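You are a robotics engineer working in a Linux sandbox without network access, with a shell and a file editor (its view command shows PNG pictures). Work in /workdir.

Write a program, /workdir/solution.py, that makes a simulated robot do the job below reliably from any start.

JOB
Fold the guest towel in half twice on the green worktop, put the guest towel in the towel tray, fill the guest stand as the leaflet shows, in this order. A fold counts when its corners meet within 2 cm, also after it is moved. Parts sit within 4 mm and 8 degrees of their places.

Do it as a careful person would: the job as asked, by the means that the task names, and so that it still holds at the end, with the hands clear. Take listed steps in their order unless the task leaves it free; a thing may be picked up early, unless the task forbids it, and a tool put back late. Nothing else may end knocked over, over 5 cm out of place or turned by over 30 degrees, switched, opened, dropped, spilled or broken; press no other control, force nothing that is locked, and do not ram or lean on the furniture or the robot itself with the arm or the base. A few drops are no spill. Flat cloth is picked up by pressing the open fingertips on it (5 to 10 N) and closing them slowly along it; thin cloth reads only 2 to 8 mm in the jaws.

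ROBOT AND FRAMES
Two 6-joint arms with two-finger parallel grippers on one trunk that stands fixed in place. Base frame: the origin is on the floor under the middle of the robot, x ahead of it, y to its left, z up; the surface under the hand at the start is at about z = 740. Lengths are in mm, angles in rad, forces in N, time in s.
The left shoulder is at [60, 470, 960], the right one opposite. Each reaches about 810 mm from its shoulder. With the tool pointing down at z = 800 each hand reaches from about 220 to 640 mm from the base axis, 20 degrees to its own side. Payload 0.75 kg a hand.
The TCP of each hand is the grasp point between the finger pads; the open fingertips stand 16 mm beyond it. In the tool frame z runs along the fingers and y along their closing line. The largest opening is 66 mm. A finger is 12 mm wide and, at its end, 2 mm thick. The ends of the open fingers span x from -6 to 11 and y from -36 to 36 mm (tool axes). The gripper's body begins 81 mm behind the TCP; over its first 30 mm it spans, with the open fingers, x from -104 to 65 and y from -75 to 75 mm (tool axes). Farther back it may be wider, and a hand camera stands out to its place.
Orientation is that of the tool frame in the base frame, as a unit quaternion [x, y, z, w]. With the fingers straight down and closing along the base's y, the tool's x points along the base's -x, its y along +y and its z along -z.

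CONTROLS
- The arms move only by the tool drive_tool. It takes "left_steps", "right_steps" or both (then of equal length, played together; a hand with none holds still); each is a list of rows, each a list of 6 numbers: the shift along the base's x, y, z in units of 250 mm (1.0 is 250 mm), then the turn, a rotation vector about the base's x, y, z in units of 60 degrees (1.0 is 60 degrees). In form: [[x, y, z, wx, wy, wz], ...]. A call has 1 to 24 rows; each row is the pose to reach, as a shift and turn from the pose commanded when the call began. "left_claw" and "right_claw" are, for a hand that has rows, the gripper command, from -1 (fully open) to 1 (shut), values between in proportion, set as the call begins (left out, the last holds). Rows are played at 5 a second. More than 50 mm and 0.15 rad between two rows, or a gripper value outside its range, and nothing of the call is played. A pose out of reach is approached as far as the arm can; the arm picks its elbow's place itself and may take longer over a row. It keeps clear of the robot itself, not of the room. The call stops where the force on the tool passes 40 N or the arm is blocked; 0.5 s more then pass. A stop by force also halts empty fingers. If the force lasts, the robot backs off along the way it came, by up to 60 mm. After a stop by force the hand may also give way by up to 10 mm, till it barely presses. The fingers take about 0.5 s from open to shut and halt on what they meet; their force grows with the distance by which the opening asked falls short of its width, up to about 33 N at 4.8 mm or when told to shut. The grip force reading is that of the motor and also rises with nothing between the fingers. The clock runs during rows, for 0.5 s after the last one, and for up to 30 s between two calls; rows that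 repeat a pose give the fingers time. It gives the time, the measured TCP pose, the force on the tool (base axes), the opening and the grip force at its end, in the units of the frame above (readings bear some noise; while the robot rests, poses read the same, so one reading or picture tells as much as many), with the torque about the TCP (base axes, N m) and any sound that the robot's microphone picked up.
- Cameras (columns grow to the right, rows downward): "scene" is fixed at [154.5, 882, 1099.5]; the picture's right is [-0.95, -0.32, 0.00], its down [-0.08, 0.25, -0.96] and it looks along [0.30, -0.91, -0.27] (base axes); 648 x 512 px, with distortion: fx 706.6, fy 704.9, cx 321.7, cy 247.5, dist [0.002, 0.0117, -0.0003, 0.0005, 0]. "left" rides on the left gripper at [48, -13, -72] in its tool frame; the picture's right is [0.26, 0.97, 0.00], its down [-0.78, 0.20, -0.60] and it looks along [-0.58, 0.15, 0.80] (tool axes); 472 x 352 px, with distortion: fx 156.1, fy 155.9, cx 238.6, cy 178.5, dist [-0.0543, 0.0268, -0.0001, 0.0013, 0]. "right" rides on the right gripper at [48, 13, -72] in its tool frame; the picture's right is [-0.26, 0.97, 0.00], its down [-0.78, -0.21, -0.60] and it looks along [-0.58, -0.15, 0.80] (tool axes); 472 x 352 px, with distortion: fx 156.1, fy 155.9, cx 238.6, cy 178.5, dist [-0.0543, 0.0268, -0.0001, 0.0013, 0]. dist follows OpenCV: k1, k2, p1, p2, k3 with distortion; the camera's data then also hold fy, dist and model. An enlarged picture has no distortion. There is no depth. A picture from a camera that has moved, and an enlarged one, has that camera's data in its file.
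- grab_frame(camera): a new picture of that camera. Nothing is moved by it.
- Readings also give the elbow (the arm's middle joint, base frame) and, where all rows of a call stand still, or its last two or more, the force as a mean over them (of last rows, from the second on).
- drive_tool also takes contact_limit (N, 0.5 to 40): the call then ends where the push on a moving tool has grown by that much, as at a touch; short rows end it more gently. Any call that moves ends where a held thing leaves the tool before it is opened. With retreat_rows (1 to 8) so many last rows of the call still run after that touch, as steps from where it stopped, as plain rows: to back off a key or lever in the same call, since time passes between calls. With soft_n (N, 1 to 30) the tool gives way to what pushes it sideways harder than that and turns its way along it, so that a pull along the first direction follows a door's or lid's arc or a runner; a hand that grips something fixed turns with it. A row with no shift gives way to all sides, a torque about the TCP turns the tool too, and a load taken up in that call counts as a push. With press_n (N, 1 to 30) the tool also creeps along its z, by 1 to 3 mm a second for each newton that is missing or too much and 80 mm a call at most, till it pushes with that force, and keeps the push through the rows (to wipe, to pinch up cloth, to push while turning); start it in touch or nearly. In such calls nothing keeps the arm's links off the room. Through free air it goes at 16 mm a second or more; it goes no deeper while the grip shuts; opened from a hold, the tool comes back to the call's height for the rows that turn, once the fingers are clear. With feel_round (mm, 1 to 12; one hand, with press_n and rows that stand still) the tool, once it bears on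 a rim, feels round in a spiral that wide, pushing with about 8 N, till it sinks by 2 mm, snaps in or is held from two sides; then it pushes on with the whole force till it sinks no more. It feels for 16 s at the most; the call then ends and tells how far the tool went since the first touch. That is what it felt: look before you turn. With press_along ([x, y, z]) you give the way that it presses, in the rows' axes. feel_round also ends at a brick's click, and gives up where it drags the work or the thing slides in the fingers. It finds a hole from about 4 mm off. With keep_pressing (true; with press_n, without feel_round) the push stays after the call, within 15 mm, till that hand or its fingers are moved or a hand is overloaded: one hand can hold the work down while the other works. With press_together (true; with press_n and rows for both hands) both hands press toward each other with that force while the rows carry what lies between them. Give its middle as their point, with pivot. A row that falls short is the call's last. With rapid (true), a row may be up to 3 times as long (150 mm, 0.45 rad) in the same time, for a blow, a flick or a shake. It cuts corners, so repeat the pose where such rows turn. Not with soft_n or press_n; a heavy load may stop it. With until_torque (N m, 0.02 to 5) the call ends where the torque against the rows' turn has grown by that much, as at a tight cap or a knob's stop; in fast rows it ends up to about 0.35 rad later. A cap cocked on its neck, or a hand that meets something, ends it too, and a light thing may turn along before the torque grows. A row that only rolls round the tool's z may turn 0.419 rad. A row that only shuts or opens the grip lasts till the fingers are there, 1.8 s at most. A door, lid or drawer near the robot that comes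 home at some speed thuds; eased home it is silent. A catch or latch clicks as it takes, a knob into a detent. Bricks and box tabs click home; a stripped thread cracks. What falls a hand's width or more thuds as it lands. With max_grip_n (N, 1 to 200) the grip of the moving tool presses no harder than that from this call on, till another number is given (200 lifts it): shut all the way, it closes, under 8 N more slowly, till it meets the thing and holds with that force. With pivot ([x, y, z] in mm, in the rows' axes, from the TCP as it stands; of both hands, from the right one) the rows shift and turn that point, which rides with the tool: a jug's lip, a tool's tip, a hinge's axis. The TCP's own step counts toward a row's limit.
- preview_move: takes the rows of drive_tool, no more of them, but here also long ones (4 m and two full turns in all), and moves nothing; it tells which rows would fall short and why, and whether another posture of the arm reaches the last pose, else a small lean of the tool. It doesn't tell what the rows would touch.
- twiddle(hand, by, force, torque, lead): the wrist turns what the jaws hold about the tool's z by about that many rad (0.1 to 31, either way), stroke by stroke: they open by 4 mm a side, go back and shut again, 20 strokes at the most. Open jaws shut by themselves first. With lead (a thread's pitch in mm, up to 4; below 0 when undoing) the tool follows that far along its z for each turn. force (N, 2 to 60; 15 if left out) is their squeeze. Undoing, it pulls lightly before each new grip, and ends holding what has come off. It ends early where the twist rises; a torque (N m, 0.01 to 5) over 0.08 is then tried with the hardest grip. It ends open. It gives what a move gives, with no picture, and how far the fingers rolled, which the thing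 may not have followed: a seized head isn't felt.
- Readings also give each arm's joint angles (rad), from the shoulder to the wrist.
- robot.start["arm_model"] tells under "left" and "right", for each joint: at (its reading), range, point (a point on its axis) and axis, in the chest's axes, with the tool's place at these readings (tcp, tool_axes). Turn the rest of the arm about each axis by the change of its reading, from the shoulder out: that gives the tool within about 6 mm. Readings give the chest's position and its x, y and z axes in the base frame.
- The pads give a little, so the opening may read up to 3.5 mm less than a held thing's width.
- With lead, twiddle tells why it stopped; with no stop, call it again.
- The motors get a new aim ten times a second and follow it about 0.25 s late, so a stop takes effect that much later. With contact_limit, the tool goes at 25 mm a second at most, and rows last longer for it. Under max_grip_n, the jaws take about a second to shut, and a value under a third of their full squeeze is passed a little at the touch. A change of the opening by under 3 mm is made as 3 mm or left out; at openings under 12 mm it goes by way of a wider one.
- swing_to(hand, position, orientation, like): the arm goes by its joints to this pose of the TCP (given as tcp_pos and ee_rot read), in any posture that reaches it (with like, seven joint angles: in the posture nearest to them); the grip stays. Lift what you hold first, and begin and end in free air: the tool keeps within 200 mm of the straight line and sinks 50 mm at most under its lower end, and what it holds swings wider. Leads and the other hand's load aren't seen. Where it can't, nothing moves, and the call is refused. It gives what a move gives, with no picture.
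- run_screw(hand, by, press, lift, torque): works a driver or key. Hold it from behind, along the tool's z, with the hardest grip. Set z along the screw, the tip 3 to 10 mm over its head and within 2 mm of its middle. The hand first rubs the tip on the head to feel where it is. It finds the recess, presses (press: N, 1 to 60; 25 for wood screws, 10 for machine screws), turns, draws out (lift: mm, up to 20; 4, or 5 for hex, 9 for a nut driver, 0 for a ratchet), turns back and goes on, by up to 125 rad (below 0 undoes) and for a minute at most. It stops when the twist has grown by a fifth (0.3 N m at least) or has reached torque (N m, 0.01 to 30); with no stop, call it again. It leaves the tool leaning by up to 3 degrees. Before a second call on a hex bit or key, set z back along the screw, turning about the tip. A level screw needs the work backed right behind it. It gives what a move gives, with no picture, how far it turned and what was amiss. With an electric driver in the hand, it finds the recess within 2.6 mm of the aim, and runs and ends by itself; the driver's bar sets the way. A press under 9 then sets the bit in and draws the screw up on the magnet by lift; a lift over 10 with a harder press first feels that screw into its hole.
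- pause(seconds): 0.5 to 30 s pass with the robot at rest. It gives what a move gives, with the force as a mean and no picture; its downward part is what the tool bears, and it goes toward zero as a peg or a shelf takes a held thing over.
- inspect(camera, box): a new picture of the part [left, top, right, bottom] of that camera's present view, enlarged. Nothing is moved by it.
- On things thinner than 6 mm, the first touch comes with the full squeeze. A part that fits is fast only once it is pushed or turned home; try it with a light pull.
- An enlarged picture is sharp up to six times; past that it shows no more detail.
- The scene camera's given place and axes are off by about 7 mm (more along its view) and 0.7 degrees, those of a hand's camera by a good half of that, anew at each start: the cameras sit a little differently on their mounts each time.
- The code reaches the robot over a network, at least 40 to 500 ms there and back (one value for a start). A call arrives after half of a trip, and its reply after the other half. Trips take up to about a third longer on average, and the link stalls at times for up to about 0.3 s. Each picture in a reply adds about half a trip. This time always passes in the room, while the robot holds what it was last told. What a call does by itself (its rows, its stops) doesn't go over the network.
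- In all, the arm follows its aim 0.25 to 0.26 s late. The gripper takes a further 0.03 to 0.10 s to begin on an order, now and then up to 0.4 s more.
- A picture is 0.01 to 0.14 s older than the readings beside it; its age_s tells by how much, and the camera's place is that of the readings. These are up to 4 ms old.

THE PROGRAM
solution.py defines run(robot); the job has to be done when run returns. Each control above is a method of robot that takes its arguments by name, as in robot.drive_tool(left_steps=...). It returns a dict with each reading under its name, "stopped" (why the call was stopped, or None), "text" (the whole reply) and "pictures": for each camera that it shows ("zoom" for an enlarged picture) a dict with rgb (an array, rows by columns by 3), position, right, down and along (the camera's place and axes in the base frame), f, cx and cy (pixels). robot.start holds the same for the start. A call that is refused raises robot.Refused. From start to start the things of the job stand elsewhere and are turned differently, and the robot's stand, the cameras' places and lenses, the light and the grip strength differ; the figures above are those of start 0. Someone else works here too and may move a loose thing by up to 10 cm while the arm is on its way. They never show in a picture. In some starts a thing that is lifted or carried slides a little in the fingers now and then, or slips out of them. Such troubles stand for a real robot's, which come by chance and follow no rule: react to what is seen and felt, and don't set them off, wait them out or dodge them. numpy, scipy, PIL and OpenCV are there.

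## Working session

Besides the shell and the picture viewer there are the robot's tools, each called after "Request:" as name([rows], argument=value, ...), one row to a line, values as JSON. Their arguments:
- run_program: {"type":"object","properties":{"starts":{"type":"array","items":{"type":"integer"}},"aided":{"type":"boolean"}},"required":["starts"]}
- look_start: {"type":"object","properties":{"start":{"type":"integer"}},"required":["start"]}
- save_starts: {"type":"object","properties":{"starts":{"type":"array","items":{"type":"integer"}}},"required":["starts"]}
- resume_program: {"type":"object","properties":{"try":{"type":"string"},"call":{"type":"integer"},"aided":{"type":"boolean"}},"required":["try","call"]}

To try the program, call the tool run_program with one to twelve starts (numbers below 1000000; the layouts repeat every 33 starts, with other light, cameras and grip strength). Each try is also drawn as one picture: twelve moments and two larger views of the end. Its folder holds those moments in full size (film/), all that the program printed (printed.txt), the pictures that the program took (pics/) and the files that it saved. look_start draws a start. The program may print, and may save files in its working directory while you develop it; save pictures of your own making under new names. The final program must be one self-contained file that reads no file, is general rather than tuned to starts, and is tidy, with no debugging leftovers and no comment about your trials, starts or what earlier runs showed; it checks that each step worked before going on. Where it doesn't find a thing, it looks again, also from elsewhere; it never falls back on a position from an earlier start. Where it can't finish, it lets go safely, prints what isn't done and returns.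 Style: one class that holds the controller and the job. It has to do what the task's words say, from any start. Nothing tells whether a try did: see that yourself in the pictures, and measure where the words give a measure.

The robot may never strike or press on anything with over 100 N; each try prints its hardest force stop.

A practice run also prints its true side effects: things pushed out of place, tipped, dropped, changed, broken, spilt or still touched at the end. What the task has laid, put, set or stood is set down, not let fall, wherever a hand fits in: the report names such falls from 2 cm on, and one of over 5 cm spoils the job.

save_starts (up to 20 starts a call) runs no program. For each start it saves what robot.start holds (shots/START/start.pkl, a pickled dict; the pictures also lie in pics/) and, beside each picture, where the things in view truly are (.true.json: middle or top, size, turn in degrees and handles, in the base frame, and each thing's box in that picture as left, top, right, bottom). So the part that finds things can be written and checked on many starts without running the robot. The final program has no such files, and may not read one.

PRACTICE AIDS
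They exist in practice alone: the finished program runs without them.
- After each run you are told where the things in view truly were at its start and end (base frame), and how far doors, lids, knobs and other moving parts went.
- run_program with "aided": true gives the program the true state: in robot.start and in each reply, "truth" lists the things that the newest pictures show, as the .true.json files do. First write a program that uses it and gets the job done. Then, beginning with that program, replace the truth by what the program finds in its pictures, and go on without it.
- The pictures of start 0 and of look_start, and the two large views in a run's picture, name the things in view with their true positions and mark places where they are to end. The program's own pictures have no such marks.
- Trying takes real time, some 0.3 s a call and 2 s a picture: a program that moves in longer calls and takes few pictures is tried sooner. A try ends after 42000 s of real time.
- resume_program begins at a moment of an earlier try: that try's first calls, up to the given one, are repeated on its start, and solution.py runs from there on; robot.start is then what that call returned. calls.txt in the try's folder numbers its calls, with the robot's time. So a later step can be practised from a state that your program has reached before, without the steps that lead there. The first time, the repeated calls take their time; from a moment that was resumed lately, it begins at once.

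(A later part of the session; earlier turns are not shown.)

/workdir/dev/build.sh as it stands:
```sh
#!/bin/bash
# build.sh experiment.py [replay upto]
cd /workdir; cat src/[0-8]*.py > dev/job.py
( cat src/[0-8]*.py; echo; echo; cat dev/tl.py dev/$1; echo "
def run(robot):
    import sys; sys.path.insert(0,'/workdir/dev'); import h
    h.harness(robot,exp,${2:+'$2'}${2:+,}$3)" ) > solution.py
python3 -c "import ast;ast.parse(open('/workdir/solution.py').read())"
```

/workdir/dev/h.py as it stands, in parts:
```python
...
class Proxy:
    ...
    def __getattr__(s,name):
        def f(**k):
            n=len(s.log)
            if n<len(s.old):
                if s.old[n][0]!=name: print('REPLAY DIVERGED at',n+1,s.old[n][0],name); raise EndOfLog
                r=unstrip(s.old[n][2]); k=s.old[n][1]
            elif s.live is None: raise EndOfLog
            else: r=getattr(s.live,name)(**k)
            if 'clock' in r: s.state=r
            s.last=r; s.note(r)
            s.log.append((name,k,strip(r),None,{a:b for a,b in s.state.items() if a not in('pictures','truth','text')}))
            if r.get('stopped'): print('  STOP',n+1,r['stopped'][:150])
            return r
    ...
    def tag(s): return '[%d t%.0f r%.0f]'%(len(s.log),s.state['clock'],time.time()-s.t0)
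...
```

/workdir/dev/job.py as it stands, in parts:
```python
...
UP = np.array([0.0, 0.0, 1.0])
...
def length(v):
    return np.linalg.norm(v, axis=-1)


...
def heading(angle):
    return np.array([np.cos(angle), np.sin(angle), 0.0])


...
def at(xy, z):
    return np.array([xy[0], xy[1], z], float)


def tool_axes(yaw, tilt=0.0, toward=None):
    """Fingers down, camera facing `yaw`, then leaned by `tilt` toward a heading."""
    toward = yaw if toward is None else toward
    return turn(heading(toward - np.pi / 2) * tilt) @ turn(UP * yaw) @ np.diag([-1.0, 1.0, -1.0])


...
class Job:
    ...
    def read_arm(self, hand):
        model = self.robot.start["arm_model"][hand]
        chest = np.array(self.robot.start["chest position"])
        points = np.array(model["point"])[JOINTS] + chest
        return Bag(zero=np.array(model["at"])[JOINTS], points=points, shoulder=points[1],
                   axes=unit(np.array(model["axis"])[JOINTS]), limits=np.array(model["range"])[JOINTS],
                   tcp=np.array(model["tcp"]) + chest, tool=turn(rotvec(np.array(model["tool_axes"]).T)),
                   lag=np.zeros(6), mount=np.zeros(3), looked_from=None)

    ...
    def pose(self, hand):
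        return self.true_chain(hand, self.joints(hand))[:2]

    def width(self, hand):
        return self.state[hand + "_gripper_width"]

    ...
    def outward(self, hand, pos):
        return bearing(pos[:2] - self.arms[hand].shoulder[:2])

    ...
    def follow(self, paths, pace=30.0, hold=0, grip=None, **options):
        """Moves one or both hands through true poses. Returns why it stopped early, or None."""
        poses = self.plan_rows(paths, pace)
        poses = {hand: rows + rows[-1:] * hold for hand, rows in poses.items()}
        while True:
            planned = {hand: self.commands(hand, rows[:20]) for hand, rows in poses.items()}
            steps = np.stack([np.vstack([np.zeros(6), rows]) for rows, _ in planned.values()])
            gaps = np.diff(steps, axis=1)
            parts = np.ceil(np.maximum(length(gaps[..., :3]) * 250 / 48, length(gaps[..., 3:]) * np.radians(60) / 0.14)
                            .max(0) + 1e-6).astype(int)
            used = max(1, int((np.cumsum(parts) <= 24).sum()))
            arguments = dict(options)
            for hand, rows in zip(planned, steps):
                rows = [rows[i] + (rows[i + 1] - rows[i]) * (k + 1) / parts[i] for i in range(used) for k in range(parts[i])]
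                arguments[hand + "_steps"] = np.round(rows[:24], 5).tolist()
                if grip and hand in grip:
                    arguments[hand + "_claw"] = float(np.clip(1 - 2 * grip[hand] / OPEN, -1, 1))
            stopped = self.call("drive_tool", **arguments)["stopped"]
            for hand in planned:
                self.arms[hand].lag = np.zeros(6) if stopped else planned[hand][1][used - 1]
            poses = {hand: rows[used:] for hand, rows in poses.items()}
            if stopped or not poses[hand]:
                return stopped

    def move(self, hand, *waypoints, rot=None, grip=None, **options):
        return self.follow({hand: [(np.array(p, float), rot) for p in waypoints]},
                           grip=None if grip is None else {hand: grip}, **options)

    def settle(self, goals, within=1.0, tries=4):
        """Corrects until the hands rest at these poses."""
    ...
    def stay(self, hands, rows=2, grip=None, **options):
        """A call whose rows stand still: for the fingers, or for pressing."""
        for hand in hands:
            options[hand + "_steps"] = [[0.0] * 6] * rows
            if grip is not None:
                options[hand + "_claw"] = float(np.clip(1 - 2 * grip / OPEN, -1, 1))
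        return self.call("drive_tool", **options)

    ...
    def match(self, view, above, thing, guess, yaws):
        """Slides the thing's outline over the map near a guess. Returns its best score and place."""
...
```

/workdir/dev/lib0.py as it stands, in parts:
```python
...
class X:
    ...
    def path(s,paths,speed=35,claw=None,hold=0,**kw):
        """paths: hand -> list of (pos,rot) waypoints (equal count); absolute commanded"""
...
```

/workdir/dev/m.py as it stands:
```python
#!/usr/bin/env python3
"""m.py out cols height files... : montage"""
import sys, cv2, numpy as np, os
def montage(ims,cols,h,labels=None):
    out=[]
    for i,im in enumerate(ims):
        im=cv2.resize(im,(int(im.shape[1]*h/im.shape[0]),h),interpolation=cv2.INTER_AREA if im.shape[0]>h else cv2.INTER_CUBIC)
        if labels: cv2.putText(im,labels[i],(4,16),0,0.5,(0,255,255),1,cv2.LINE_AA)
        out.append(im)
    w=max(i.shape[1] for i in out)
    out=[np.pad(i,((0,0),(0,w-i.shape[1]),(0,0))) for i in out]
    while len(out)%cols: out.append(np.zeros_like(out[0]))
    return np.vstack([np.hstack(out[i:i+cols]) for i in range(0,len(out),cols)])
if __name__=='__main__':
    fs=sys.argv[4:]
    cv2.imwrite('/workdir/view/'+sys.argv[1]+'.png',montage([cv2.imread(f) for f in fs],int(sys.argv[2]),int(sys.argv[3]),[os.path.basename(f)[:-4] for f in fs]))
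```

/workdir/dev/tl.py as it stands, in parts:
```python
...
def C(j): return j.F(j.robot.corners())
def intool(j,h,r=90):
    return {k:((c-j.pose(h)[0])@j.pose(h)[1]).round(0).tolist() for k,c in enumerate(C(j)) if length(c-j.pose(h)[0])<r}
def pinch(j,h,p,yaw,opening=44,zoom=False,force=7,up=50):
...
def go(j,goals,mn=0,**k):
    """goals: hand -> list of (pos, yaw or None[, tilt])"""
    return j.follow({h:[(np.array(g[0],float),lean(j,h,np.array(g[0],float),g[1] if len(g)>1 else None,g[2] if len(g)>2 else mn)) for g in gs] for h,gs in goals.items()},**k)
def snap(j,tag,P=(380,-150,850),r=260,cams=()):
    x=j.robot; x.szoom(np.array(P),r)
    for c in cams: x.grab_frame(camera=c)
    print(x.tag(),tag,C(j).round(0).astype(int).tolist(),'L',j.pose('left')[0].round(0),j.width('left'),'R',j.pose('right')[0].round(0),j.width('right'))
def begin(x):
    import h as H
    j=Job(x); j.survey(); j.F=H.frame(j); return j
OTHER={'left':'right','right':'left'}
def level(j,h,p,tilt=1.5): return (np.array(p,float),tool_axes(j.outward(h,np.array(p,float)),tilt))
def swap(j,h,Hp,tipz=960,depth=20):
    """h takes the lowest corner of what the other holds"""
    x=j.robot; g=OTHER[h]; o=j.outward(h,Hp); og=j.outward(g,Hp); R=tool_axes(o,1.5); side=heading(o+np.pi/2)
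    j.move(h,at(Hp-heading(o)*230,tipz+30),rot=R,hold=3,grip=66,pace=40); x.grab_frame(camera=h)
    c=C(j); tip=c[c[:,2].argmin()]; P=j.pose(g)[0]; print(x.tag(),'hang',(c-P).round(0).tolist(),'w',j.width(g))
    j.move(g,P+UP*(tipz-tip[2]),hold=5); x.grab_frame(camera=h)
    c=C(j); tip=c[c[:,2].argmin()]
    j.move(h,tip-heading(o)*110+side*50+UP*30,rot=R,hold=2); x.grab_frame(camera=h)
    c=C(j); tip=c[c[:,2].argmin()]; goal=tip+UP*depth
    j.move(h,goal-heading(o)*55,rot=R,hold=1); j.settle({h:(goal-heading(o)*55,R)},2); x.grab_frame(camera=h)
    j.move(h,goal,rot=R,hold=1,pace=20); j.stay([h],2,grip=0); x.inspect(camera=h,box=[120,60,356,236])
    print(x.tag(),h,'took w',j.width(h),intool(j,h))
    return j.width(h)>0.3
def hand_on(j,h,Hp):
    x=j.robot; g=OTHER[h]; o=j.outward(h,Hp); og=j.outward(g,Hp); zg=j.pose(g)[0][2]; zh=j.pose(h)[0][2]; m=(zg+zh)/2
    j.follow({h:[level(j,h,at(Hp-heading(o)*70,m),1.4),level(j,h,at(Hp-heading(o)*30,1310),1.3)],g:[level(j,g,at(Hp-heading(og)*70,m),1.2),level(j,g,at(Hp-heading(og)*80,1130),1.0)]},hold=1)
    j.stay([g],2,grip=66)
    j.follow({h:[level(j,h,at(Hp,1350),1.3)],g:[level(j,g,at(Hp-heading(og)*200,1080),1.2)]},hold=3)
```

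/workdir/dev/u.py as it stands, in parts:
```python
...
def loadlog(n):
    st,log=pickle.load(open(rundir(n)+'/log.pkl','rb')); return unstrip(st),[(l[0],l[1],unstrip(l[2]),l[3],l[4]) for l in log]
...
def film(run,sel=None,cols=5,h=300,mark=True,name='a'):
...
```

```bash
cd /workdir/dev && cut -c1-230 ../runs/012_*/out.txt; python3 -c "
from u import *
film(['12_4','12_14'],lambda q:q['i']>30,cols=7,h=210)"
```

```text
[27 t34 r119] right pinch tilt 0.00 [ 3.5 -1.3 12.4] [ 4.1 -7.9 12.1] w 16.4 {1: [-26.0, -8.0, 70.0], 3: [57.0, 54.0, -0.0]}
[30 t42 r177] hang [[-40.0, 21.0, -190.0], [40.0, 42.0, -19.0], [100.0, -13.0, -53.0], [-39.0, 30.0, -63.0]] w 16.1
[43 t59 r293] left took w 3.1 {0: [17.0, 0.0, 2.0]}
[48 t66 r336] hang [[-0.0, 4.0, -19.0], [-48.0, -79.0, -219.0], [41.0, 62.0, -388.0], [-61.0, 71.0, -311.0]] w 3.1
[59 t78 r391] right took w 2.4 {2: [11.0, 1.0, 17.0]}
dist 421.6166256537754
[61 t81 r404] diag [[347, -53, 1184], [497, -102, 1006], [539, -174, 1021], [465, -171, 1125]] L [ 351.  -62. 1203.] 3.1 R [ 528. -183. 1032.] 2.4
[64 t83 r415] crown [[332, -56, 1139], [298, -51, 930], [548, -184, 1027], [424, -146, 995]] L [ 337.  -66. 1157.] 3.1 R [ 538. -194. 1038.] 2.4
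[70 t88 r435] crown2 [[332, -56, 1139], [322, -84, 915], [344, -95, 743], [350, 3, 834]] L [ 337.  -66. 1157.] 3.1 R [ 510. -200. 1061.] 65.8
[70 t88 r435] end
[29 t40 r138] right pinch tilt 0.00 [ 0.8  0.5 12.2] [-0.2  3.6 11.4] w 13.6 {3: [32.0, 38.0, 47.0]}
[32 t48 r181] hang [[-6.0, 60.0, -182.0], [19.0, -52.0, -128.0], [49.0, -39.0, -137.0], [-4.0, 40.0, -49.0]] w 13.3
[45 t59 r252] left took w 0.0 {}
[50 t70 r282] hang [[10.0, -63.0, -286.0], [42.0, -197.0, -271.0], [40.0, -164.0, -286.0], [-58.0, -34.0, -281.0]] w 0.0
[72 t96 r308] right took w 0.0 {}
dist 299.6621552091397
[75 t101 r315] diag [[373, -147, 743], [405, -281, 758], [403, -248, 743], [305, -118, 748]] L [ 344.  -80. 1156.] 0.0 R [ 531. -202. 1032.] 0.0
[78 t108 r321] crown [[373, -147, 743], [405, -281, 758], [403, -248, 743], [305, -118, 748]] L [343.  -7. 819.] 0.0 R [ 617. -108.  811.] 0.0
[84 t116 r329] crown2 [[373, -147, 743], [405, -281, 758], [403, -248, 743], [305, -118, 748]] L [343.  -7. 819.] 0.0 R [ 423. -329.  992.] 65.8
[84 t116 r329] end
[25 t39 r106] right pinch tilt 0.00 [3.9 0.3 7.7] [4.6 2.1 5.5] w 13.9 {3: [30.0, 48.0, 3.0]}
[28 t46 r147] hang [[-81.0, -37.0, -174.0], [22.0, 16.0, -156.0], [33.0, -18.0, -107.0], [-37.0, 15.0, -44.0]] w 13.9
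[41 t62 r222] left took w 2.5 {0: [16.0, 1.0, 17.0]}
[46 t70 r260] hang [[7.0, -10.0, -20.0], [22.0, 35.0, -244.0], [5.0, -144.0, -335.0], [96.0, -25.0, -326.0]] w 2.3
[56 t81 r298] right took w 0.0 {2: [22.0, 7.0, 4.0]}
dist 388.892712125223
[58 t86 r316] diag [[297, -116, 1008], [332, -107, 770], [262, -163, 762], [369, -180, 745]] L [ 298. -120. 1030.] 2.3 R [ 659. -258. 1016.] 0.0
[61 t92 r343] crown [[341, -3, 793], [383, -172, 752], [263, -167, 743], [372, -179, 743]] L [344.  -7. 816.] 2.3 R [ 701. -138.  815.] 0.0
[67 t101 r379] crown2 [[341, -3, 793], [383, -172, 752], [263, -167, 743], [372, -179, 743]] L [344.  -8. 816.] 2.3 R [ 425. -329.  997.] 65.8
[67 t101 r379] end
[27 t38 r127] right pinch tilt 0.00 [ 2.5  0.1 12.6] [ 3.8 -1.9 12.8] w 16.0 {1: [-7.0, -36.0, 80.0], 3: [57.0, 40.0, -12.0]}
[30 t45 r183] hang [[-39.0, 27.0, -203.0], [50.0, 11.0, -61.0], [75.0, -10.0, -114.0], [-45.0, 8.0, -55.0]] w 15.6
[43 t56 r259] left took w 0.0 {}
[48 t63 r278] hang [[27.0, -124.0, -373.0], [153.0, -146.0, -373.0], [243.0, -99.0, -368.0], [-9.0, -139.0, -343.0]] w 0.0
[61 t72 r295] right took w 0.0 {}
dist 384.6670802897599
[64 t75 r299] diag [[371, -123, 743], [497, -145, 743], [587, -98, 748], [335, -138, 773]] L [ 329.  -55. 1149.] 0.0 R [ 481. -238. 1001.] 0.0
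[67 t80 r307] crown [[371, -123, 743], [497, -145, 743], [587, -98, 748], [335, -138, 773]] L [309. -88. 937.] 0.0 R [ 632. -231.  894.] 0.0
[73 t86 r317] crown2 [[371, -123, 743], [497, -145, 743], [587, -98, 748], [335, -138, 773]] L [309. -88. 937.] 0.0 R [ 438. -326.  987.] 65.7
[73 t86 r317] end
```

View /workdir/view/a.png

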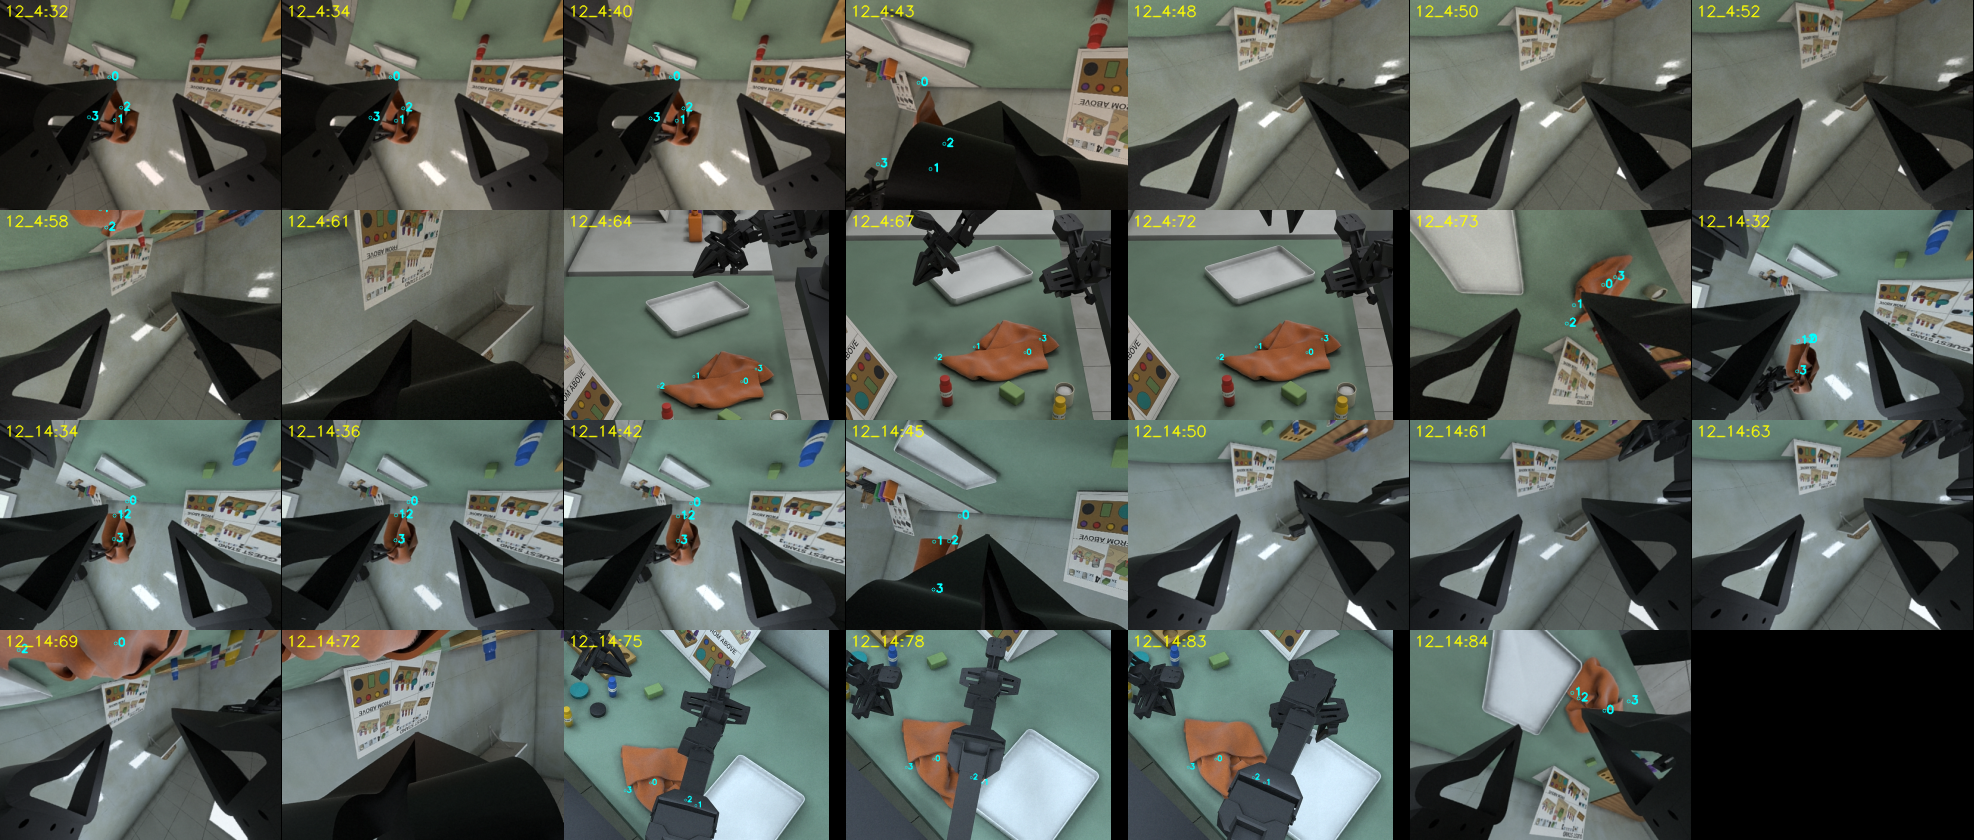

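```bash
cd /workdir && sed -n '28,64p' runs/012_start12/calls.txt | cut -c1-150 | head -50; python3 - <<'E'
import sys; sys.path.insert(0,'dev')
from u import *
st,log=loadlog('12_12')
print(st['arm_model']['left']['range'])
for i in (28,29,33,38,41,45,47,59,60,62,63):
    l=log[i-1]
    if l[0]=='drive_tool': print(i,l[2]['text'][:330].replace('\n',' | '), l[2]['left_joint angles'],l[2]['right_joint angles'])
E
```

```text
28 38.9 s drive_tool
29 41.5 s drive_tool
30 41.6 s grab_frame
31 44.4 s drive_tool
32 44.4 s grab_frame
33 45.3 s drive_tool
34 45.4 s grab_frame
35 47.7 s drive_tool
36 48.7 s drive_tool
37 49.6 s drive_tool
38 50.6 s drive_tool
39 51.5 s drive_tool
40 51.6 s grab_frame
41 53.0 s drive_tool
42 58.7 s drive_tool
43 58.8 s inspect
44 61.5 s drive_tool
45 63.7 s drive_tool
46 64.5 s drive_tool
47 66.1 s drive_tool
48 66.1 s grab_frame
49 68.9 s drive_tool
50 69.9 s drive_tool
51 69.9 s grab_frame
52 70.7 s drive_tool
53 70.8 s grab_frame
54 74.3 s drive_tool
55 75.3 s drive_tool
56 75.3 s grab_frame
57 76.7 s drive_tool
58 78.1 s drive_tool
59 78.2 s inspect
60 80.9 s drive_tool
61 80.9 s inspect
62 82.0 s drive_tool
63 83.1 s drive_tool
64 83.1 s inspect
[[-3.05433, 3.05433], [-1.81514, 1.22173], [0.0, 0.0], [0.03491, 3.10669], [-3.05433, 3.05433], [-1.8326, 2.19911], [-3.05433, 3.05433]]
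28 clock: 38.9 | left_tcp_pos: [293.0, 259.2, 1017.0] | left_ee_rot: [0.345, 0.938, 0.002, -0.02] | left_contact_force: [-0.1, -1.2, -7.5] | left_mean force: [0.1, -0.3, -6.78] | left_wrist_torque: [-0.22, -0.24, 0.01] | left_gripper_width: 66.1 | left_gripper_force: 0.1 | left_joint angles: [0.728, -0.112, 0.0, 1.843, 0.012, 1.449, 0.021] | left_el [0.728, -0.112, 0.0, 1.843, 0.012, 1.449, 0.021] [0.778, -0.182, 0.0, 1.426, -0.047, 0.595, 0.042]
29 clock: 41.5 | left_tcp_pos: [289.5, 123.9, 993.9] | left_ee_rot: [0.38, 0.798, -0.243, 0.4] | left_contact_force: [2.8, -0.1, 6.7] | left_wrist_torque: [0.19, 0.22, -0.09] | left_gripper_width: 66.1 | left_gripper_force: 0.0 | left_joint angles: [0.979, -0.208, 0.0, 2.34, 0.309, 0.037, -0.215] | left_elbow: [58.1, 473.1, 1265.9] | left hand out o [0.979, -0.208, 0.0, 2.34, 0.309, 0.037, -0.215] [0.778, -0.182, 0.0, 1.426, -0.047, 0.595, 0.042]
33 clock: 45.3 | left_tcp_pos: [290.5, 122.7, 992.6] | left_ee_rot: [0.381, 0.796, -0.243, 0.402] | left_contact_force: [1.7, 1.5, 6.1] | left_wrist_torque: [0.29, 0.23, -0.11] | left_gripper_width: 66.1 | left_gripper_force: 0.0 | left_joint angles: [0.981, -0.201, 0.0, 2.34, 0.291, 0.024, -0.199] | left_elbow: [58.9, 470.8, 1265.9] | left hand out [0.981, -0.201, 0.0, 2.34, 0.291, 0.024, -0.199] [0.784, -0.229, 0.0, 2.004, -0.374, 0.068, 0.377]
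38 clock: 50.6 | left_tcp_pos: [342.3, -67.4, 979.3] | left_ee_rot: [0.358, 0.65, -0.348, 0.572] | left_contact_force: [2.3, -2.7, 5.1] | left_wrist_torque: [0.21, 0.08, -0.06] | left_gripper_width: 66.1 | left_gripper_force: 0.1 | left_joint angles: [1.105, 0.463, 0.0, 1.848, 0.093, -0.635, -0.028] | left_elbow: [144.1, 303.2, 1201.9] | right_tcp_p [1.105, 0.463, 0.0, 1.848, 0.093, -0.635, -0.028] [0.784, -0.229, 0.0, 2.004, -0.403, 0.068, 0.405]
41 clock: 53.0 | left_tcp_pos: [371.1, -114.6, 972.9] | left_ee_rot: [0.363, 0.653, -0.343, 0.569] | left_contact_force: [-7.3, 15.0, 2.1] | left_wrist_torque: [-0.28, -0.22, -0.01] | left_gripper_width: 66.1 | left_gripper_force: 0.0 | left_joint angles: [1.096, 0.609, 0.0, 1.585, 0.093, -0.508, -0.042] | left_elbow: [160.9, 274.0, 1171.9] | right_ [1.096, 0.609, 0.0, 1.585, 0.093, -0.508, -0.042] [0.784, -0.229, 0.0, 2.004, -0.403, 0.068, 0.405]
45 clock: 63.7 | left_tcp_pos: [374.1, -100.0, 1124.9] | left_ee_rot: [0.378, 0.668, -0.333, 0.548] | left_contact_force: [-3.6, -0.9, -8.7] | left_mean force: [-1.86, -1.89, -7.68] | left_wrist_torque: [-0.19, -0.2, 0.1] | left_gripper_width: 3.1 | left_gripper_force: 5.7 | left_joint angles: [1.07, 0.356, 0.0, 1.417, 0.389, -0.023, -0.356] | left_ [1.07, 0.356, 0.0, 1.417, 0.389, -0.023, -0.356] [0.771, -0.457, 0.0, 2.295, -0.082, 0.162, 0.094]
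47 clock: 66.1 | left_tcp_pos: [374.4, -100.3, 1126.4] | left_ee_rot: [0.377, 0.668, -0.334, 0.548] | left_contact_force: [-3.8, -1.4, -6.7] | left_wrist_torque: [-0.22, -0.19, 0.1] | left_gripper_width: 3.1 | left_gripper_force: 5.8 | left_joint angles: [1.07, 0.356, 0.0, 1.412, 0.408, -0.023, -0.375] | left_elbow: [137.0, 328.9, 1220.9] | right_tc [1.07, 0.356, 0.0, 1.412, 0.408, -0.023, -0.375] [0.773, -0.63, 0.0, 2.52, -0.185, 0.019, 0.187]
60 clock: 80.9 | left_tcp_pos: [350.1, -53.8, 1196.8] | left_ee_rot: [0.422, 0.75, -0.261, 0.436] | left_contact_force: [9.9, -18.3, 10.2] | left_wrist_torque: [0.34, 0.16, 0.0] | left_gripper_width: 3.1 | left_gripper_force: 5.6 | left_joint angles: [1.07, 0.239, 0.0, 1.145, -0.026, 0.691, 0.056] | left_elbow: [122.1, 357.0, 1237.0] | right_tcp_pos [1.07, 0.239, 0.0, 1.145, -0.026, 0.691, 0.056] [0.571, 0.134, 0.0, 1.89, 0.482, -0.024, -0.463]
62 clock: 82.0 | left_tcp_pos: [344.2, -55.9, 1186.4] | left_ee_rot: [0.428, 0.752, -0.258, 0.431] | left_contact_force: [7.9, -12.3, 8.4] | left_wrist_torque: [0.27, 0.25, -0.02] | left_gripper_width: 3.1 | left_gripper_force: 6.5 | left_joint angles: [1.084, 0.237, 0.0, 1.171, -0.038, 0.682, 0.065] | left_elbow: [120.1, 356.0, 1238.0] | right_tcp_ [1.084, 0.237, 0.0, 1.171, -0.038, 0.682, 0.065] [0.55, 0.134, 0.0, 1.88, 0.496, -0.009, -0.475]
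63 clock: 83.1 | left_tcp_pos: [335.9, -57.5, 1151.8] | left_ee_rot: [0.44, 0.76, -0.248, 0.409] | left_contact_force: [2.1, -3.8, 6.1] | left_wrist_torque: [0.3, 0.23, -0.01] | left_gripper_width: 3.1 | left_gripper_force: 5.4 | left_joint angles: [1.096, 0.237, 0.0, 1.258, -0.035, 0.649, 0.061] | left_elbow: [119.1, 356.0, 1238.1] | right_tcp_pos: [1.096, 0.237, 0.0, 1.258, -0.035, 0.649, 0.061] [0.541, 0.134, 0.0, 1.869, 0.508, 0.0, -0.492]
```

```bash
cd /workdir && python3 - <<'E'
import sys; sys.path.insert(0,'dev')
from u import *
import re
for r in ('12_12','12_4','12_15'):
  st,log=loadlog(r); seen=set()
  for i,l in enumerate(log):
    if l[0]=='drive_tool':
        t=[s for s in l[2]['text'].split('\n') if not re.match(r'(clock|left_|right_|chest|truth|$)',s)]
        if t and i<62: print(r,i+1,len(l[1].get('left_steps',l[1].get('right_steps'))),(t if len(seen)<3 else [s[:70] for s in t]), l[2]['left_joint angles'][4:6],l[2]['right_joint angles'][4:6]); seen.add(i)
a=st['arm_model']['left']; print(np.array(a['point']),np.array(a['axis']),a['at'],a['tcp'])
E
```

```text
12_12 3 2 ["left joints allow a turn about the tool's z of: [3.665, -2.269]", "right joints allow a turn about the tool's z of: [2.094, -3.84]"] [0.002, 1.573] [-0.002, 1.62]
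12_12 6 10 ["left joints allow a turn about the tool's z of: [3.316, -2.793]", "right joints allow a turn about the tool's z of: [2.793, -3.316]"] [-0.017, 1.408] [-0.012, 1.426]
12_12 10 11 ["left joints allow a turn about the tool's z of: [4.014, -2.094]", "right joints allow a turn about the tool's z of: [2.793, -3.316]"] [-0.384, 0.916] [-0.087, 1.059]
12_12 13 11 ["left joints allow a turn about the tool's z of: [3.316, -2.618]", "right joints allow a turn about the tool's z of: [2.269, -3.665]"] [-0.094, 0.991] [-0.358, 0.819]
12_12 16 9 ["left joints allow a turn about the tool's z of: [3.665, -2.269]", "right joints allow a turn about the tool's z of: [2.269, -3.665]"] [-0.019, 1.285] [-0.017, 1.311]
12_12 19 6 ["left joints allow a turn about the tool's z of: [2.967, -2.967]"] [0.01, 1.44] [-0.017, 1.311]
12_12 20 11 ["right joints allow a turn about the tool's z of: [2.967, -2.967]"] [0.012, 1.449] [0.005, 1.267]
12_12 21 2 ["right joints allow a turn about the tool's z of: [2.967, -2.967]"] [0.012, 1.449] [-0.021, 1.22]
12_12 22 2 ["right joints allow a turn about the tool's z of: [2.967, -2.967]"] [0.012, 1.449] [-0.017, 1.227]
12_12 23 2 ["right joints allow a turn about the tool's z of: [2.967, -2.967]"] [0.012, 1.449] [-0.014, 1.222]
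12_12 24 3 ["right joints allow a turn about the tool's z of: [2.967, -2.967]"] [0.012, 1.449] [-0.019, 1.213]
12_12 25 7 ["right joints allow a turn about the tool's z of: [2.967, -2.967]"] [0.012, 1.449] [-0.019, 1.211]
12_12 26 2 ["right joints allow a turn about the tool's z of: [2.967, -2.967]"] [0.012, 1.449] [-0.03, 1.206]
12_12 27 8 ["right joints allow a turn about the tool's z of: [2.967, -2.967]"] [0.012, 1.449] [0.003, 1.445]
12_12 28 19 ["right joints allow a turn about the tool's z of: [2.967, -2.967]"] [0.012, 1.449] [-0.047, 0.595]
12_12 29 17 ['left hand out of reach, approached as far as the arm can: row 10 (row ', "left joints allow a turn about the tool's z of: [3.316, -4.014]"] [0.309, 0.037] [-0.047, 0.595]
12_12 31 11 ["right joints allow a turn about the tool's z of: [2.793, -3.84]"] [0.3, 0.035] [-0.337, 0.068]
12_12 33 7 ['left hand out of reach, approached as far as the arm can: row 1 (row 1', "left joints allow a turn about the tool's z of: [4.014, -5.061]"] [0.291, 0.024] [-0.374, 0.068]
12_12 35 8 ["left joints allow a turn about the tool's z of: [2.967, -2.967]"] [0.075, -0.648] [-0.401, 0.068]
12_12 36 2 ["left joints allow a turn about the tool's z of: [2.967, -2.967]"] [0.089, -0.625] [-0.401, 0.068]
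12_12 37 2 ["left joints allow a turn about the tool's z of: [2.967, -2.967]"] [0.061, -0.628] [-0.403, 0.068]
12_12 38 2 ["left joints allow a turn about the tool's z of: [2.967, -2.967]"] [0.093, -0.635] [-0.403, 0.068]
12_12 39 2 ["left joints allow a turn about the tool's z of: [2.967, -2.967]"] [0.073, -0.627] [-0.403, 0.068]
12_12 41 4 ["left joints allow a turn about the tool's z of: [2.967, -2.967]"] [0.093, -0.508] [-0.403, 0.068]
12_12 42 2 ["left joints allow a turn about the tool's z of: [2.967, -2.967]"] [0.093, -0.508] [-0.403, 0.068]
12_12 44 18 ['left hand out of reach, approached as far as the arm can: row 7 (row 7', "left joints allow a turn about the tool's z of: [2.967, -4.538]", "right joints allow a turn about the tool's z of: [3.142, -3.142]"] [0.34, -0.023] [-0.058, 0.161]
12_12 45 2 ["right joints allow a turn about the tool's z of: [2.967, -3.142]"] [0.389, -0.023] [-0.082, 0.162]
12_12 46 15 ['left hand out of reach, approached as far as the arm can: row 1 (row 1', "left joints allow a turn about the tool's z of: [2.967, -4.712]", "right joints allow a turn about the tool's z of: [2.967, -3.142]"] [0.408, -0.023] [-0.089, 0.18]
12_12 47 8 ['right hand out of reach, approached as far as the arm can: row 2 (row ', "right joints allow a turn about the tool's z of: [3.665, -5.411]"] [0.408, -0.023] [-0.185, 0.019]
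12_12 49 23 ['left hand out of reach, approached as far as the arm can: row 8 (row 8', "left joints allow a turn about the tool's z of: [0.0, -6.109]"] [-0.04, 0.639] [-0.197, 0.016]
12_12 50 2 ["left joints allow a turn about the tool's z of: [3.142, -2.967]"] [-0.065, 0.871] [-0.197, 0.016]
12_12 52 11 ['right hand out of reach, approached as far as the arm can: row 1 (row ', "right joints allow a turn about the tool's z of: [4.363, -4.712]"] [-0.059, 0.88] [-0.197, 0.016]
12_12 54 10 ["right joints allow a turn about the tool's z of: [3.142, -1.745]"] [-0.059, 0.88] [0.386, -1.276]
12_12 55 2 ["right joints allow a turn about the tool's z of: [3.142, -1.745]"] [-0.059, 0.88] [0.356, -1.269]
12_12 57 4 ["right joints allow a turn about the tool's z of: [3.142, -2.793]"] [-0.059, 0.88] [0.311, -1.124]
12_12 58 2 ["right joints allow a turn about the tool's z of: [3.142, -2.793]"] [-0.059, 0.88] [0.311, -1.117]
12_12 60 21 ['right hand out of reach, approached as far as the arm can: row 10 (row', "left joints allow a turn about the tool's z of: [2.967, -2.967]", "right joints allow a turn about the tool's z of: [4.538, -2.967]"] [-0.026, 0.691] [0.482, -0.024]
12_12 62 20 ['right hand out of reach, approached as far as the arm can: row 1 (row ', "left joints allow a turn about the tool's z of: [3.142, -2.967]", "right joints allow a turn about the tool's z of: [6.109, -3.316]"] [-0.038, 0.682] [0.496, -0.009]
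12_4 3 2 ["left joints allow a turn about the tool's z of: [3.665, -2.269]", "right joints allow a turn about the tool's z of: [2.269, -3.665]"] [-0.003, 1.557] [0.0, 1.358]
12_4 6 9 ["left joints allow a turn about the tool's z of: [3.316, -2.793]", "right joints allow a turn about the tool's z of: [2.793, -3.316]"] [-0.014, 1.412] [-0.014, 1.419]
12_4 10 10 ["left joints allow a turn about the tool's z of: [4.014, -1.92]", "right joints allow a turn about the tool's z of: [2.793, -3.142]"] [-0.332, 0.929] [-0.072, 1.014]
12_4 13 12 ["left joints allow a turn about the tool's z of: [3.316, -2.618]", "right joints allow a turn about the tool's z of: [2.269, -3.665]"] [-0.038, 1.054] [-0.353, 0.799]
12_4 16 9 ["left joints allow a turn about the tool's z of: [3.665, -2.269]", "right joints allow a turn about the tool's z of: [2.443, -3.665]"] [0.044, 1.323] [0.005, 1.318]
12_4 19 6 ["left joints allow a turn about the tool's z of: [2.967, -2.967]"] [0.07, 1.48] [0.005, 1.318]
12_4 20 10 ["right joints allow a turn about the tool's z of: [3.142, -2.967]"] [0.07, 1.482] [0.026, 1.056]
12_4 21 2 ["right joints allow a turn about the tool's z of: [2.967, -2.967]"] [0.07, 1.482] [-0.002, 1.012]
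12_4 22 2 ["right joints allow a turn about the tool's z of: [2.967, -2.967]"] [0.07, 1.482] [0.007, 1.012]
12_4 23 2 ["right joints allow a turn about the tool's z of: [2.967, -2.967]"] [0.07, 1.482] [0.007, 1.005]
12_4 24 3 ["right joints allow a turn about the tool's z of: [2.967, -2.967]"] [0.07, 1.482] [0.007, 1.002]
12_4 25 7 ["right joints allow a turn about the tool's z of: [2.967, -2.967]"] [0.07, 1.482] [0.007, 1.004]
12_4 26 2 ["right joints allow a turn about the tool's z of: [2.967, -2.967]"] [0.07, 1.482] [0.003, 1.005]
12_4 27 8 ["right joints allow a turn about the tool's z of: [2.967, -2.967]"] [0.07, 1.482] [0.012, 1.232]
12_4 28 18 ["right joints allow a turn about the tool's z of: [3.142, -2.967]"] [0.07, 1.482] [0.002, 0.578]
12_4 29 18 ['left hand out of reach, approached as far as the arm can: row 11 (row ', "left joints allow a turn about the tool's z of: [2.269, -4.363]"] [1.073, 0.047] [0.002, 0.578]
12_4 31 10 ["right joints allow a turn about the tool's z of: [3.142, -3.142]"] [1.299, 0.049] [0.002, 0.101]
12_4 33 8 ['left hand out of reach, approached as far as the arm can: row 1 (row 1', "left joints allow a turn about the tool's z of: [2.269, -4.712]"] [1.3, 0.049] [0.002, 0.101]
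12_4 35 8 ['left hand out of reach, approached as far as the arm can: row 1 (row 1', "left joints allow a turn about the tool's z of: [2.094, -5.061]"] [1.337, 0.035] [0.002, 0.101]
12_4 36 8 ['left hand out of reach, approached as far as the arm can: row 1 (row 1', "left joints allow a turn about the tool's z of: [2.094, -5.236]"] [1.351, 0.035] [0.002, 0.101]
12_4 37 8 ['left hand out of reach, approached as far as the arm can: row 1 (row 1', "left joints allow a turn about the tool's z of: [1.92, -5.411]"] [1.403, 0.033] [0.002, 0.101]
12_4 38 8 ['left hand out of reach, approached as far as the arm can: row 1 (row 1', "left joints allow a turn about the tool's z of: [1.92, -5.411]"] [1.447, 0.033] [0.002, 0.101]
12_4 39 8 ['left hand out of reach, approached as far as the arm can: row 1 (row 1', "left joints allow a turn about the tool's z of: [1.745, -5.585]"] [1.496, 0.021] [0.002, 0.101]
12_4 41 14 ['left hand out of reach, approached as far as the arm can: row 1 (row 1', "left joints allow a turn about the tool's z of: [1.745, -5.76]"] [1.513, 0.021] [0.002, 0.101]
12_4 42 2 ["left joints allow a turn about the tool's z of: [1.745, -5.76]"] [1.539, 0.019] [0.002, 0.101]
12_4 44 22 ['left hand out of reach, approached as far as the arm can: row 1 (row 1', "left joints allow a turn about the tool's z of: [1.745, -5.934]", "right joints allow a turn about the tool's z of: [3.316, -3.142]"] [1.562, 0.019] [-0.054, 0.086]
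12_4 45 2 ["right joints allow a turn about the tool's z of: [3.316, -3.142]"] [1.567, 0.019] [-0.009, 0.084]
12_4 46 23 ['left hand out of reach, approached as far as the arm can: row 8 (row 8', "left joints allow a turn about the tool's z of: [0.175, -5.934]", "right joints allow a turn about the tool's z of: [3.142, -3.142]"] [3.068, -0.412] [-0.009, 0.117]
12_4 47 8 ['right hand out of reach, approached as far as the arm can: row 5 (row ', "right joints allow a turn about the tool's z of: [3.142, -2.967]"] [3.068, -0.414] [-0.051, -0.515]
12_4 49 14 ['left hand out of reach, approached as far as the arm can: row 3 (row 3', "left joints allow a turn about the tool's z of: [0.0, -5.934]"] [3.063, -0.658] [-0.059, -0.518]
12_4 51 11 ['right hand out of reach, approached as far as the arm can: row 1 (row ', "right joints allow a turn about the tool's z of: [3.142, -2.967]"] [3.063, -0.66] [-0.009, -0.564]
12_4 53 11 ['right hand out of reach, approached as far as the arm can: row 1 (row ', "right joints allow a turn about the tool's z of: [3.142, -2.967]"] [3.063, -0.66] [0.007, -0.606]
12_4 54 11 ['right hand out of reach, approached as far as the arm can: row 1 (row ', "right joints allow a turn about the tool's z of: [3.142, -2.967]"] [3.065, -0.66] [0.086, -0.726]
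12_4 55 11 ['right hand out of reach, approached as far as the arm can: row 4 (row ', "right joints allow a turn about the tool's z of: [2.793, -1.92]"] [3.065, -0.66] [0.171, -1.676]
12_4 56 7 ['right hand out of reach, approached as far as the arm can: row 1 (row ', "right joints allow a turn about the tool's z of: [2.793, -1.92]"] [3.065, -0.66] [0.171, -1.679]
12_4 57 7 ['right hand out of reach, approached as far as the arm can: row 1 (row ', "right joints allow a turn about the tool's z of: [2.793, -1.92]"] [3.065, -0.66] [0.171, -1.679]
12_4 59 12 ['right hand out of reach, approached as far as the arm can: row 1 (row ', "right joints allow a turn about the tool's z of: [2.793, -1.92]"] [3.065, -0.66] [0.171, -1.679]
12_4 60 2 ["right joints allow a turn about the tool's z of: [2.793, -1.92]"] [3.065, -0.66] [0.175, -1.686]
12_4 62 20 ['left hand out of reach, approached as far as the arm can: row 5 (row 5', "left joints allow a turn about the tool's z of: [0.0, -5.934]", "right joints allow a turn about the tool's z of: [2.967, -2.967]"] [3.061, -0.649] [-0.023, -0.689]
12_15 3 2 ["left joints allow a turn about the tool's z of: [3.665, -2.269]", "right joints allow a turn about the tool's z of: [1.92, -4.014]"] [0.002, 1.55] [0.0, 1.583]
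12_15 6 12 ["left joints allow a turn about the tool's z of: [3.316, -2.793]", "right joints allow a turn about the tool's z of: [2.793, -3.316]"] [-0.023, 1.408] [-0.005, 1.433]
12_15 10 11 ["left joints allow a turn about the tool's z of: [4.014, -2.094]", "right joints allow a turn about the tool's z of: [2.793, -3.316]"] [-0.391, 0.909] [-0.14, 1.051]
12_15 13 12 ["left joints allow a turn about the tool's z of: [3.316, -2.618]", "right joints allow a turn about the tool's z of: [2.269, -3.84]"] [-0.101, 0.993] [-0.407, 0.815]
12_15 16 9 ["left joints allow a turn about the tool's z of: [3.665, -2.269]", "right joints allow a turn about the tool's z of: [2.269, -3.665]"] [-0.028, 1.288] [-0.061, 1.33]
12_15 19 6 ["left joints allow a turn about the tool's z of: [2.967, -2.967]"] [0.009, 1.436] [-0.061, 1.33]
12_15 20 10 ["right joints allow a turn about the tool's z of: [2.967, -3.142]"] [0.007, 1.438] [-0.056, 1.147]
12_15 21 2 ["right joints allow a turn about the tool's z of: [2.967, -3.142]"] [0.007, 1.438] [-0.058, 1.094]
12_15 22 3 ["right joints allow a turn about the tool's z of: [2.967, -3.142]"] [0.007, 1.438] [-0.066, 1.07]
12_15 23 7 ["right joints allow a turn about the tool's z of: [2.967, -3.142]"] [0.007, 1.438] [-0.068, 1.061]
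12_15 24 2 ["right joints allow a turn about the tool's z of: [2.967, -3.142]"] [0.007, 1.438] [-0.066, 1.061]
12_15 25 8 ["right joints allow a turn about the tool's z of: [2.967, -3.142]"] [0.007, 1.438] [-0.059, 1.311]
12_15 26 18 ["right joints allow a turn about the tool's z of: [2.967, -3.142]"] [0.007, 1.438] [-0.07, 0.614]
12_15 27 17 ['left hand out of reach, approached as far as the arm can: row 10 (row ', "left joints allow a turn about the tool's z of: [2.793, -3.84]"] [0.478, 0.07] [-0.07, 0.614]
12_15 29 11 ["right joints allow a turn about the tool's z of: [3.665, -6.109]"] [0.688, 0.063] [-0.098, 0.019]
12_15 31 9 ['left hand out of reach, approached as far as the arm can: row 1 (row 1', "left joints allow a turn about the tool's z of: [2.443, -5.061]"] [0.754, 0.03] [-0.098, 0.019]
12_15 33 10 ['left hand out of reach, approached as far as the arm can: row 1 (row 1', "left joints allow a turn about the tool's z of: [2.793, -5.585]"] [0.787, 0.028] [-0.098, 0.019]
12_15 34 10 ['left hand out of reach, approached as far as the arm can: row 1 (row 1', "left joints allow a turn about the tool's z of: [2.967, -5.934]"] [0.808, 0.016] [-0.098, 0.019]
12_15 35 10 ['left hand out of reach, approached as far as the arm can: row 1 (row 1', "left joints allow a turn about the tool's z of: [4.014, -5.236]"] [0.817, -0.005] [-0.098, 0.019]
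12_15 36 9 ["left joints allow a turn about the tool's z of: [2.793, -3.142]"] [0.286, -0.6] [-0.098, 0.019]
12_15 37 2 ["left joints allow a turn about the tool's z of: [2.793, -3.142]"] [0.302, -0.585] [-0.098, 0.019]
12_15 39 4 ["left joints allow a turn about the tool's z of: [2.793, -3.316]"] [0.33, -0.449] [-0.098, 0.019]
12_15 40 2 ["left joints allow a turn about the tool's z of: [2.793, -3.316]"] [0.319, -0.447] [-0.098, 0.019]
12_15 42 19 ['right hand out of reach, approached as far as the arm can: row 6 (row ', "left joints allow a turn about the tool's z of: [3.316, -2.967]", "right joints allow a turn about the tool's z of: [5.061, -4.189]"] [-0.079, -0.136] [0.096, -0.024]
12_15 43 2 ["right joints allow a turn about the tool's z of: [3.665, -3.142]"] [-0.087, -0.131] [0.113, -0.019]
12_15 44 16 ['right hand out of reach, approached as far as the arm can: row 1 (row ', "left joints allow a turn about the tool's z of: [6.109, -5.934]", "right joints allow a turn about the tool's z of: [5.061, -4.538]"] [-0.042, -0.01] [0.103, -0.009]
12_15 45 8 ["right joints allow a turn about the tool's z of: [0.175, -0.175]"] [-0.042, -0.005] [-0.059, -0.539]
12_15 47 12 ["left joints allow a turn about the tool's z of: [2.967, -2.967]"] [-0.017, 0.764] [-0.059, -0.539]
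12_15 49 6 ['right hand out of reach, approached as far as the arm can: row 1 (row ', "right joints allow a turn about the tool's z of: [2.967, 0.0]"] [-0.017, 0.764] [-0.059, -0.539]
12_15 51 4 ["right joints allow a turn about the tool's z of: [2.967, -2.967]"] [-0.017, 0.766] [0.216, -1.288]
12_15 52 2 ["right joints allow a turn about the tool's z of: [2.967, -2.967]"] [-0.017, 0.766] [0.19, -1.257]
12_15 54 4 ["right joints allow a turn about the tool's z of: [2.967, -2.967]"] [-0.017, 0.766] [0.103, -1.183]
12_15 55 2 ["right joints allow a turn about the tool's z of: [2.967, -2.967]"] [-0.017, 0.766] [0.115, -1.178]
12_15 57 20 ["left joints allow a turn about the tool's z of: [2.967, -2.967]", "right joints allow a turn about the tool's z of: [2.967, -3.142]"] [0.003, 0.876] [-0.066, 0.518]
12_15 59 20 ["left joints allow a turn about the tool's z of: [3.142, -2.967]", "right joints allow a turn about the tool's z of: [2.967, -3.142]"] [-0.002, 0.271] [-0.068, 0.435]
12_15 60 1 ["left joints allow a turn about the tool's z of: [3.142, -2.967]", "right joints allow a turn about the tool's z of: [2.967, -3.142]"] [-0.019, 0.269] [-0.079, 0.478]
12_15 62 3 ["right joints allow a turn about the tool's z of: [2.793, -3.316]"] [-0.023, 0.269] [-0.164, 0.337]
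[[ 60.  470.  -48.1]
 [ 60.  470.    0. ]
 [ 60.  470.    0. ]
 [124.5 416.  294. ]
 [277.8 287.7 287.1]
 [354.5 223.6 283.6]
 [353.4 224.5 178.8]] [[ 0.    0.   -1.  ]
 [ 0.64  0.77  0.  ]
 [ 0.    0.    0.  ]
 [ 0.64  0.77  0.  ]
 [-0.77  0.64  0.03]
 [ 0.64  0.77  0.  ]
 [ 0.01 -0.01  1.  ]] [0.69674, 0.0829, 0.0, 1.52297, -0.00035, 1.54915, 0.69534] [352.5, 225.3, 83.8]
```

```bash
cd /workdir/dev && python3 - <<'E'
import re
s=open('tl.py').read()
s=s[:s.index("OTHER=")]
s+='''OTHER={'left':'right','right':'left'}
FACE={'left':-np.pi/2,'right':np.pi/2}
def level(j,h,p,tilt=1.5): return (np.array(p,float),tool_axes(FACE[h],tilt))
def swap(j,h,Hp,tipz=960,depth=20):
    """h takes the lowest corner of what the other holds"""
    x=j.robot; g=OTHER[h]; o=FACE[h]; R=tool_axes(o,1.5); side=np.array([1.,0,0])
    j.follow({h:[level(j,h,at(Hp-heading(o)*200+side*20,tipz+60),0.7),level(j,h,at(Hp-heading(o)*200+side*20,tipz+30))]},hold=3,grip={h:66},pace=40); x.grab_frame(camera=h)
    c=C(j); tip=c[c[:,2].argmin()]; P=j.pose(g)[0]; print(x.tag(),'hang',(c-P).round(0).tolist(),'w',j.width(g),j.state[g+'_gripper_force'])
    j.move(g,P+UP*(tipz-tip[2]),hold=5); x.grab_frame(camera=h)
    c=C(j); tip=c[c[:,2].argmin()]
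    j.move(h,tip-heading(o)*100-side*50+UP*30,rot=R,hold=2); x.grab_frame(camera=h)
    c=C(j); tip=c[c[:,2].argmin()]; goal=tip+UP*depth+heading(o)*8
    j.move(h,goal-heading(o)*60,rot=R,hold=1); j.settle({h:(goal-heading(o)*60,R)},2.5); x.grab_frame(camera=h)
    j.move(h,goal,rot=R,hold=1,pace=20); j.stay([h],1,grip=0); x.inspect(camera=h,box=[120,60,356,236])
    print(x.tag(),h,'took w',j.width(h),j.state[h+'_gripper_force'],intool(j,h))
    return j.width(h)>0.3
def hand_on(j,h,Hp):
    x=j.robot; g=OTHER[h]; o=FACE[h]; og=FACE[g]; zg=j.pose(g)[0][2]; zh=j.pose(h)[0][2]; m=(zg+zh)/2
    j.follow({h:[level(j,h,at(Hp-heading(o)*60,m),1.4),level(j,h,at(Hp-heading(o)*30,1290),1.4)],g:[level(j,g,at(Hp-heading(og)*60,m),1.2),level(j,g,at(Hp-heading(og)*70,1130),1.0)]},hold=1)
    j.stay([g],1,grip=66)
    j.follow({h:[level(j,h,at(Hp,1350),1.5)],g:[level(j,g,at(Hp-heading(og)*200,1080),1.0)]},hold=3)
'''
open('tl.py','w').write(s)
s=open('h.py').read()
s=s.replace("            if r.get('stopped')","            if 'out of reach' in r.get('text',''): print('  SHORT',n+1,r['left_joint angles'][4:6],r['right_joint angles'][4:6],[t[:150] for t in r['text'].split('\\n') if 'out of reach' in t])\n            if r.get('stopped')")
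open('h.py','w').write(s)
E
cat > t5.py <<'E'
def front(x):
    j=begin(x); c=C(j); mid=j.F(x.truths['guest towel']['centre']); Hp=np.array([370,-130,0.])
    go(j,{'left':[([300,250,1020],)]},pace=45)
    yaw=j.outward('right',mid); pinch(j,'right',mid,yaw,66,up=110)
    j.follow({'right':[level(j,'right',at(mid,1000),0.5),level(j,'right',at(Hp,1250),1.3)]},hold=2)
    swap(j,'left',Hp); hand_on(j,'left',Hp)
    swap(j,'right',Hp)
    D=length(j.pose('left')[0]-j.pose('right')[0]); print('dist',D)
    L=np.array([360,70,1030.]); u=heading(-np.pi/2); n=np.array([1.,0,0]); R=L+u*(D-8)
    j.follow({'left':[level(j,'left',[370,-20,1250],1.1),level(j,'left',L,.6)],'right':[level(j,'right',[370,-320,1010],1.1),level(j,'right',R,.6)]},hold=3)
    snap(j,'diag',(420,-170,920))
    path=[(-50,-50),(-10,-110),(60,-170),(140,-205)]
    j.follow({'left':[level(j,'left',L+n*a+UP*b,.6) for a,b in path],'right':[level(j,'right',R+n*a+UP*b,.6) for a,b in path]},hold=2,pace=20)
    snap(j,'crown',(420,-170,800))
    p=j.pose('right')[0]; j.move('right',p-u*25-UP*35,hold=1)
    j.stay(['right'],1,grip=66); p=j.pose('right')[0]
    j.move('right',p+[0,-30,70]); j.move('right',[320,-170,980],rot=tool_axes(0.2,0),hold=2)
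    snap(j,'crown2',(420,-170,800),cams=['right'])
    return j
def exp(x): front(x)
E
./build.sh t5.py
```

```text
(no output)
```

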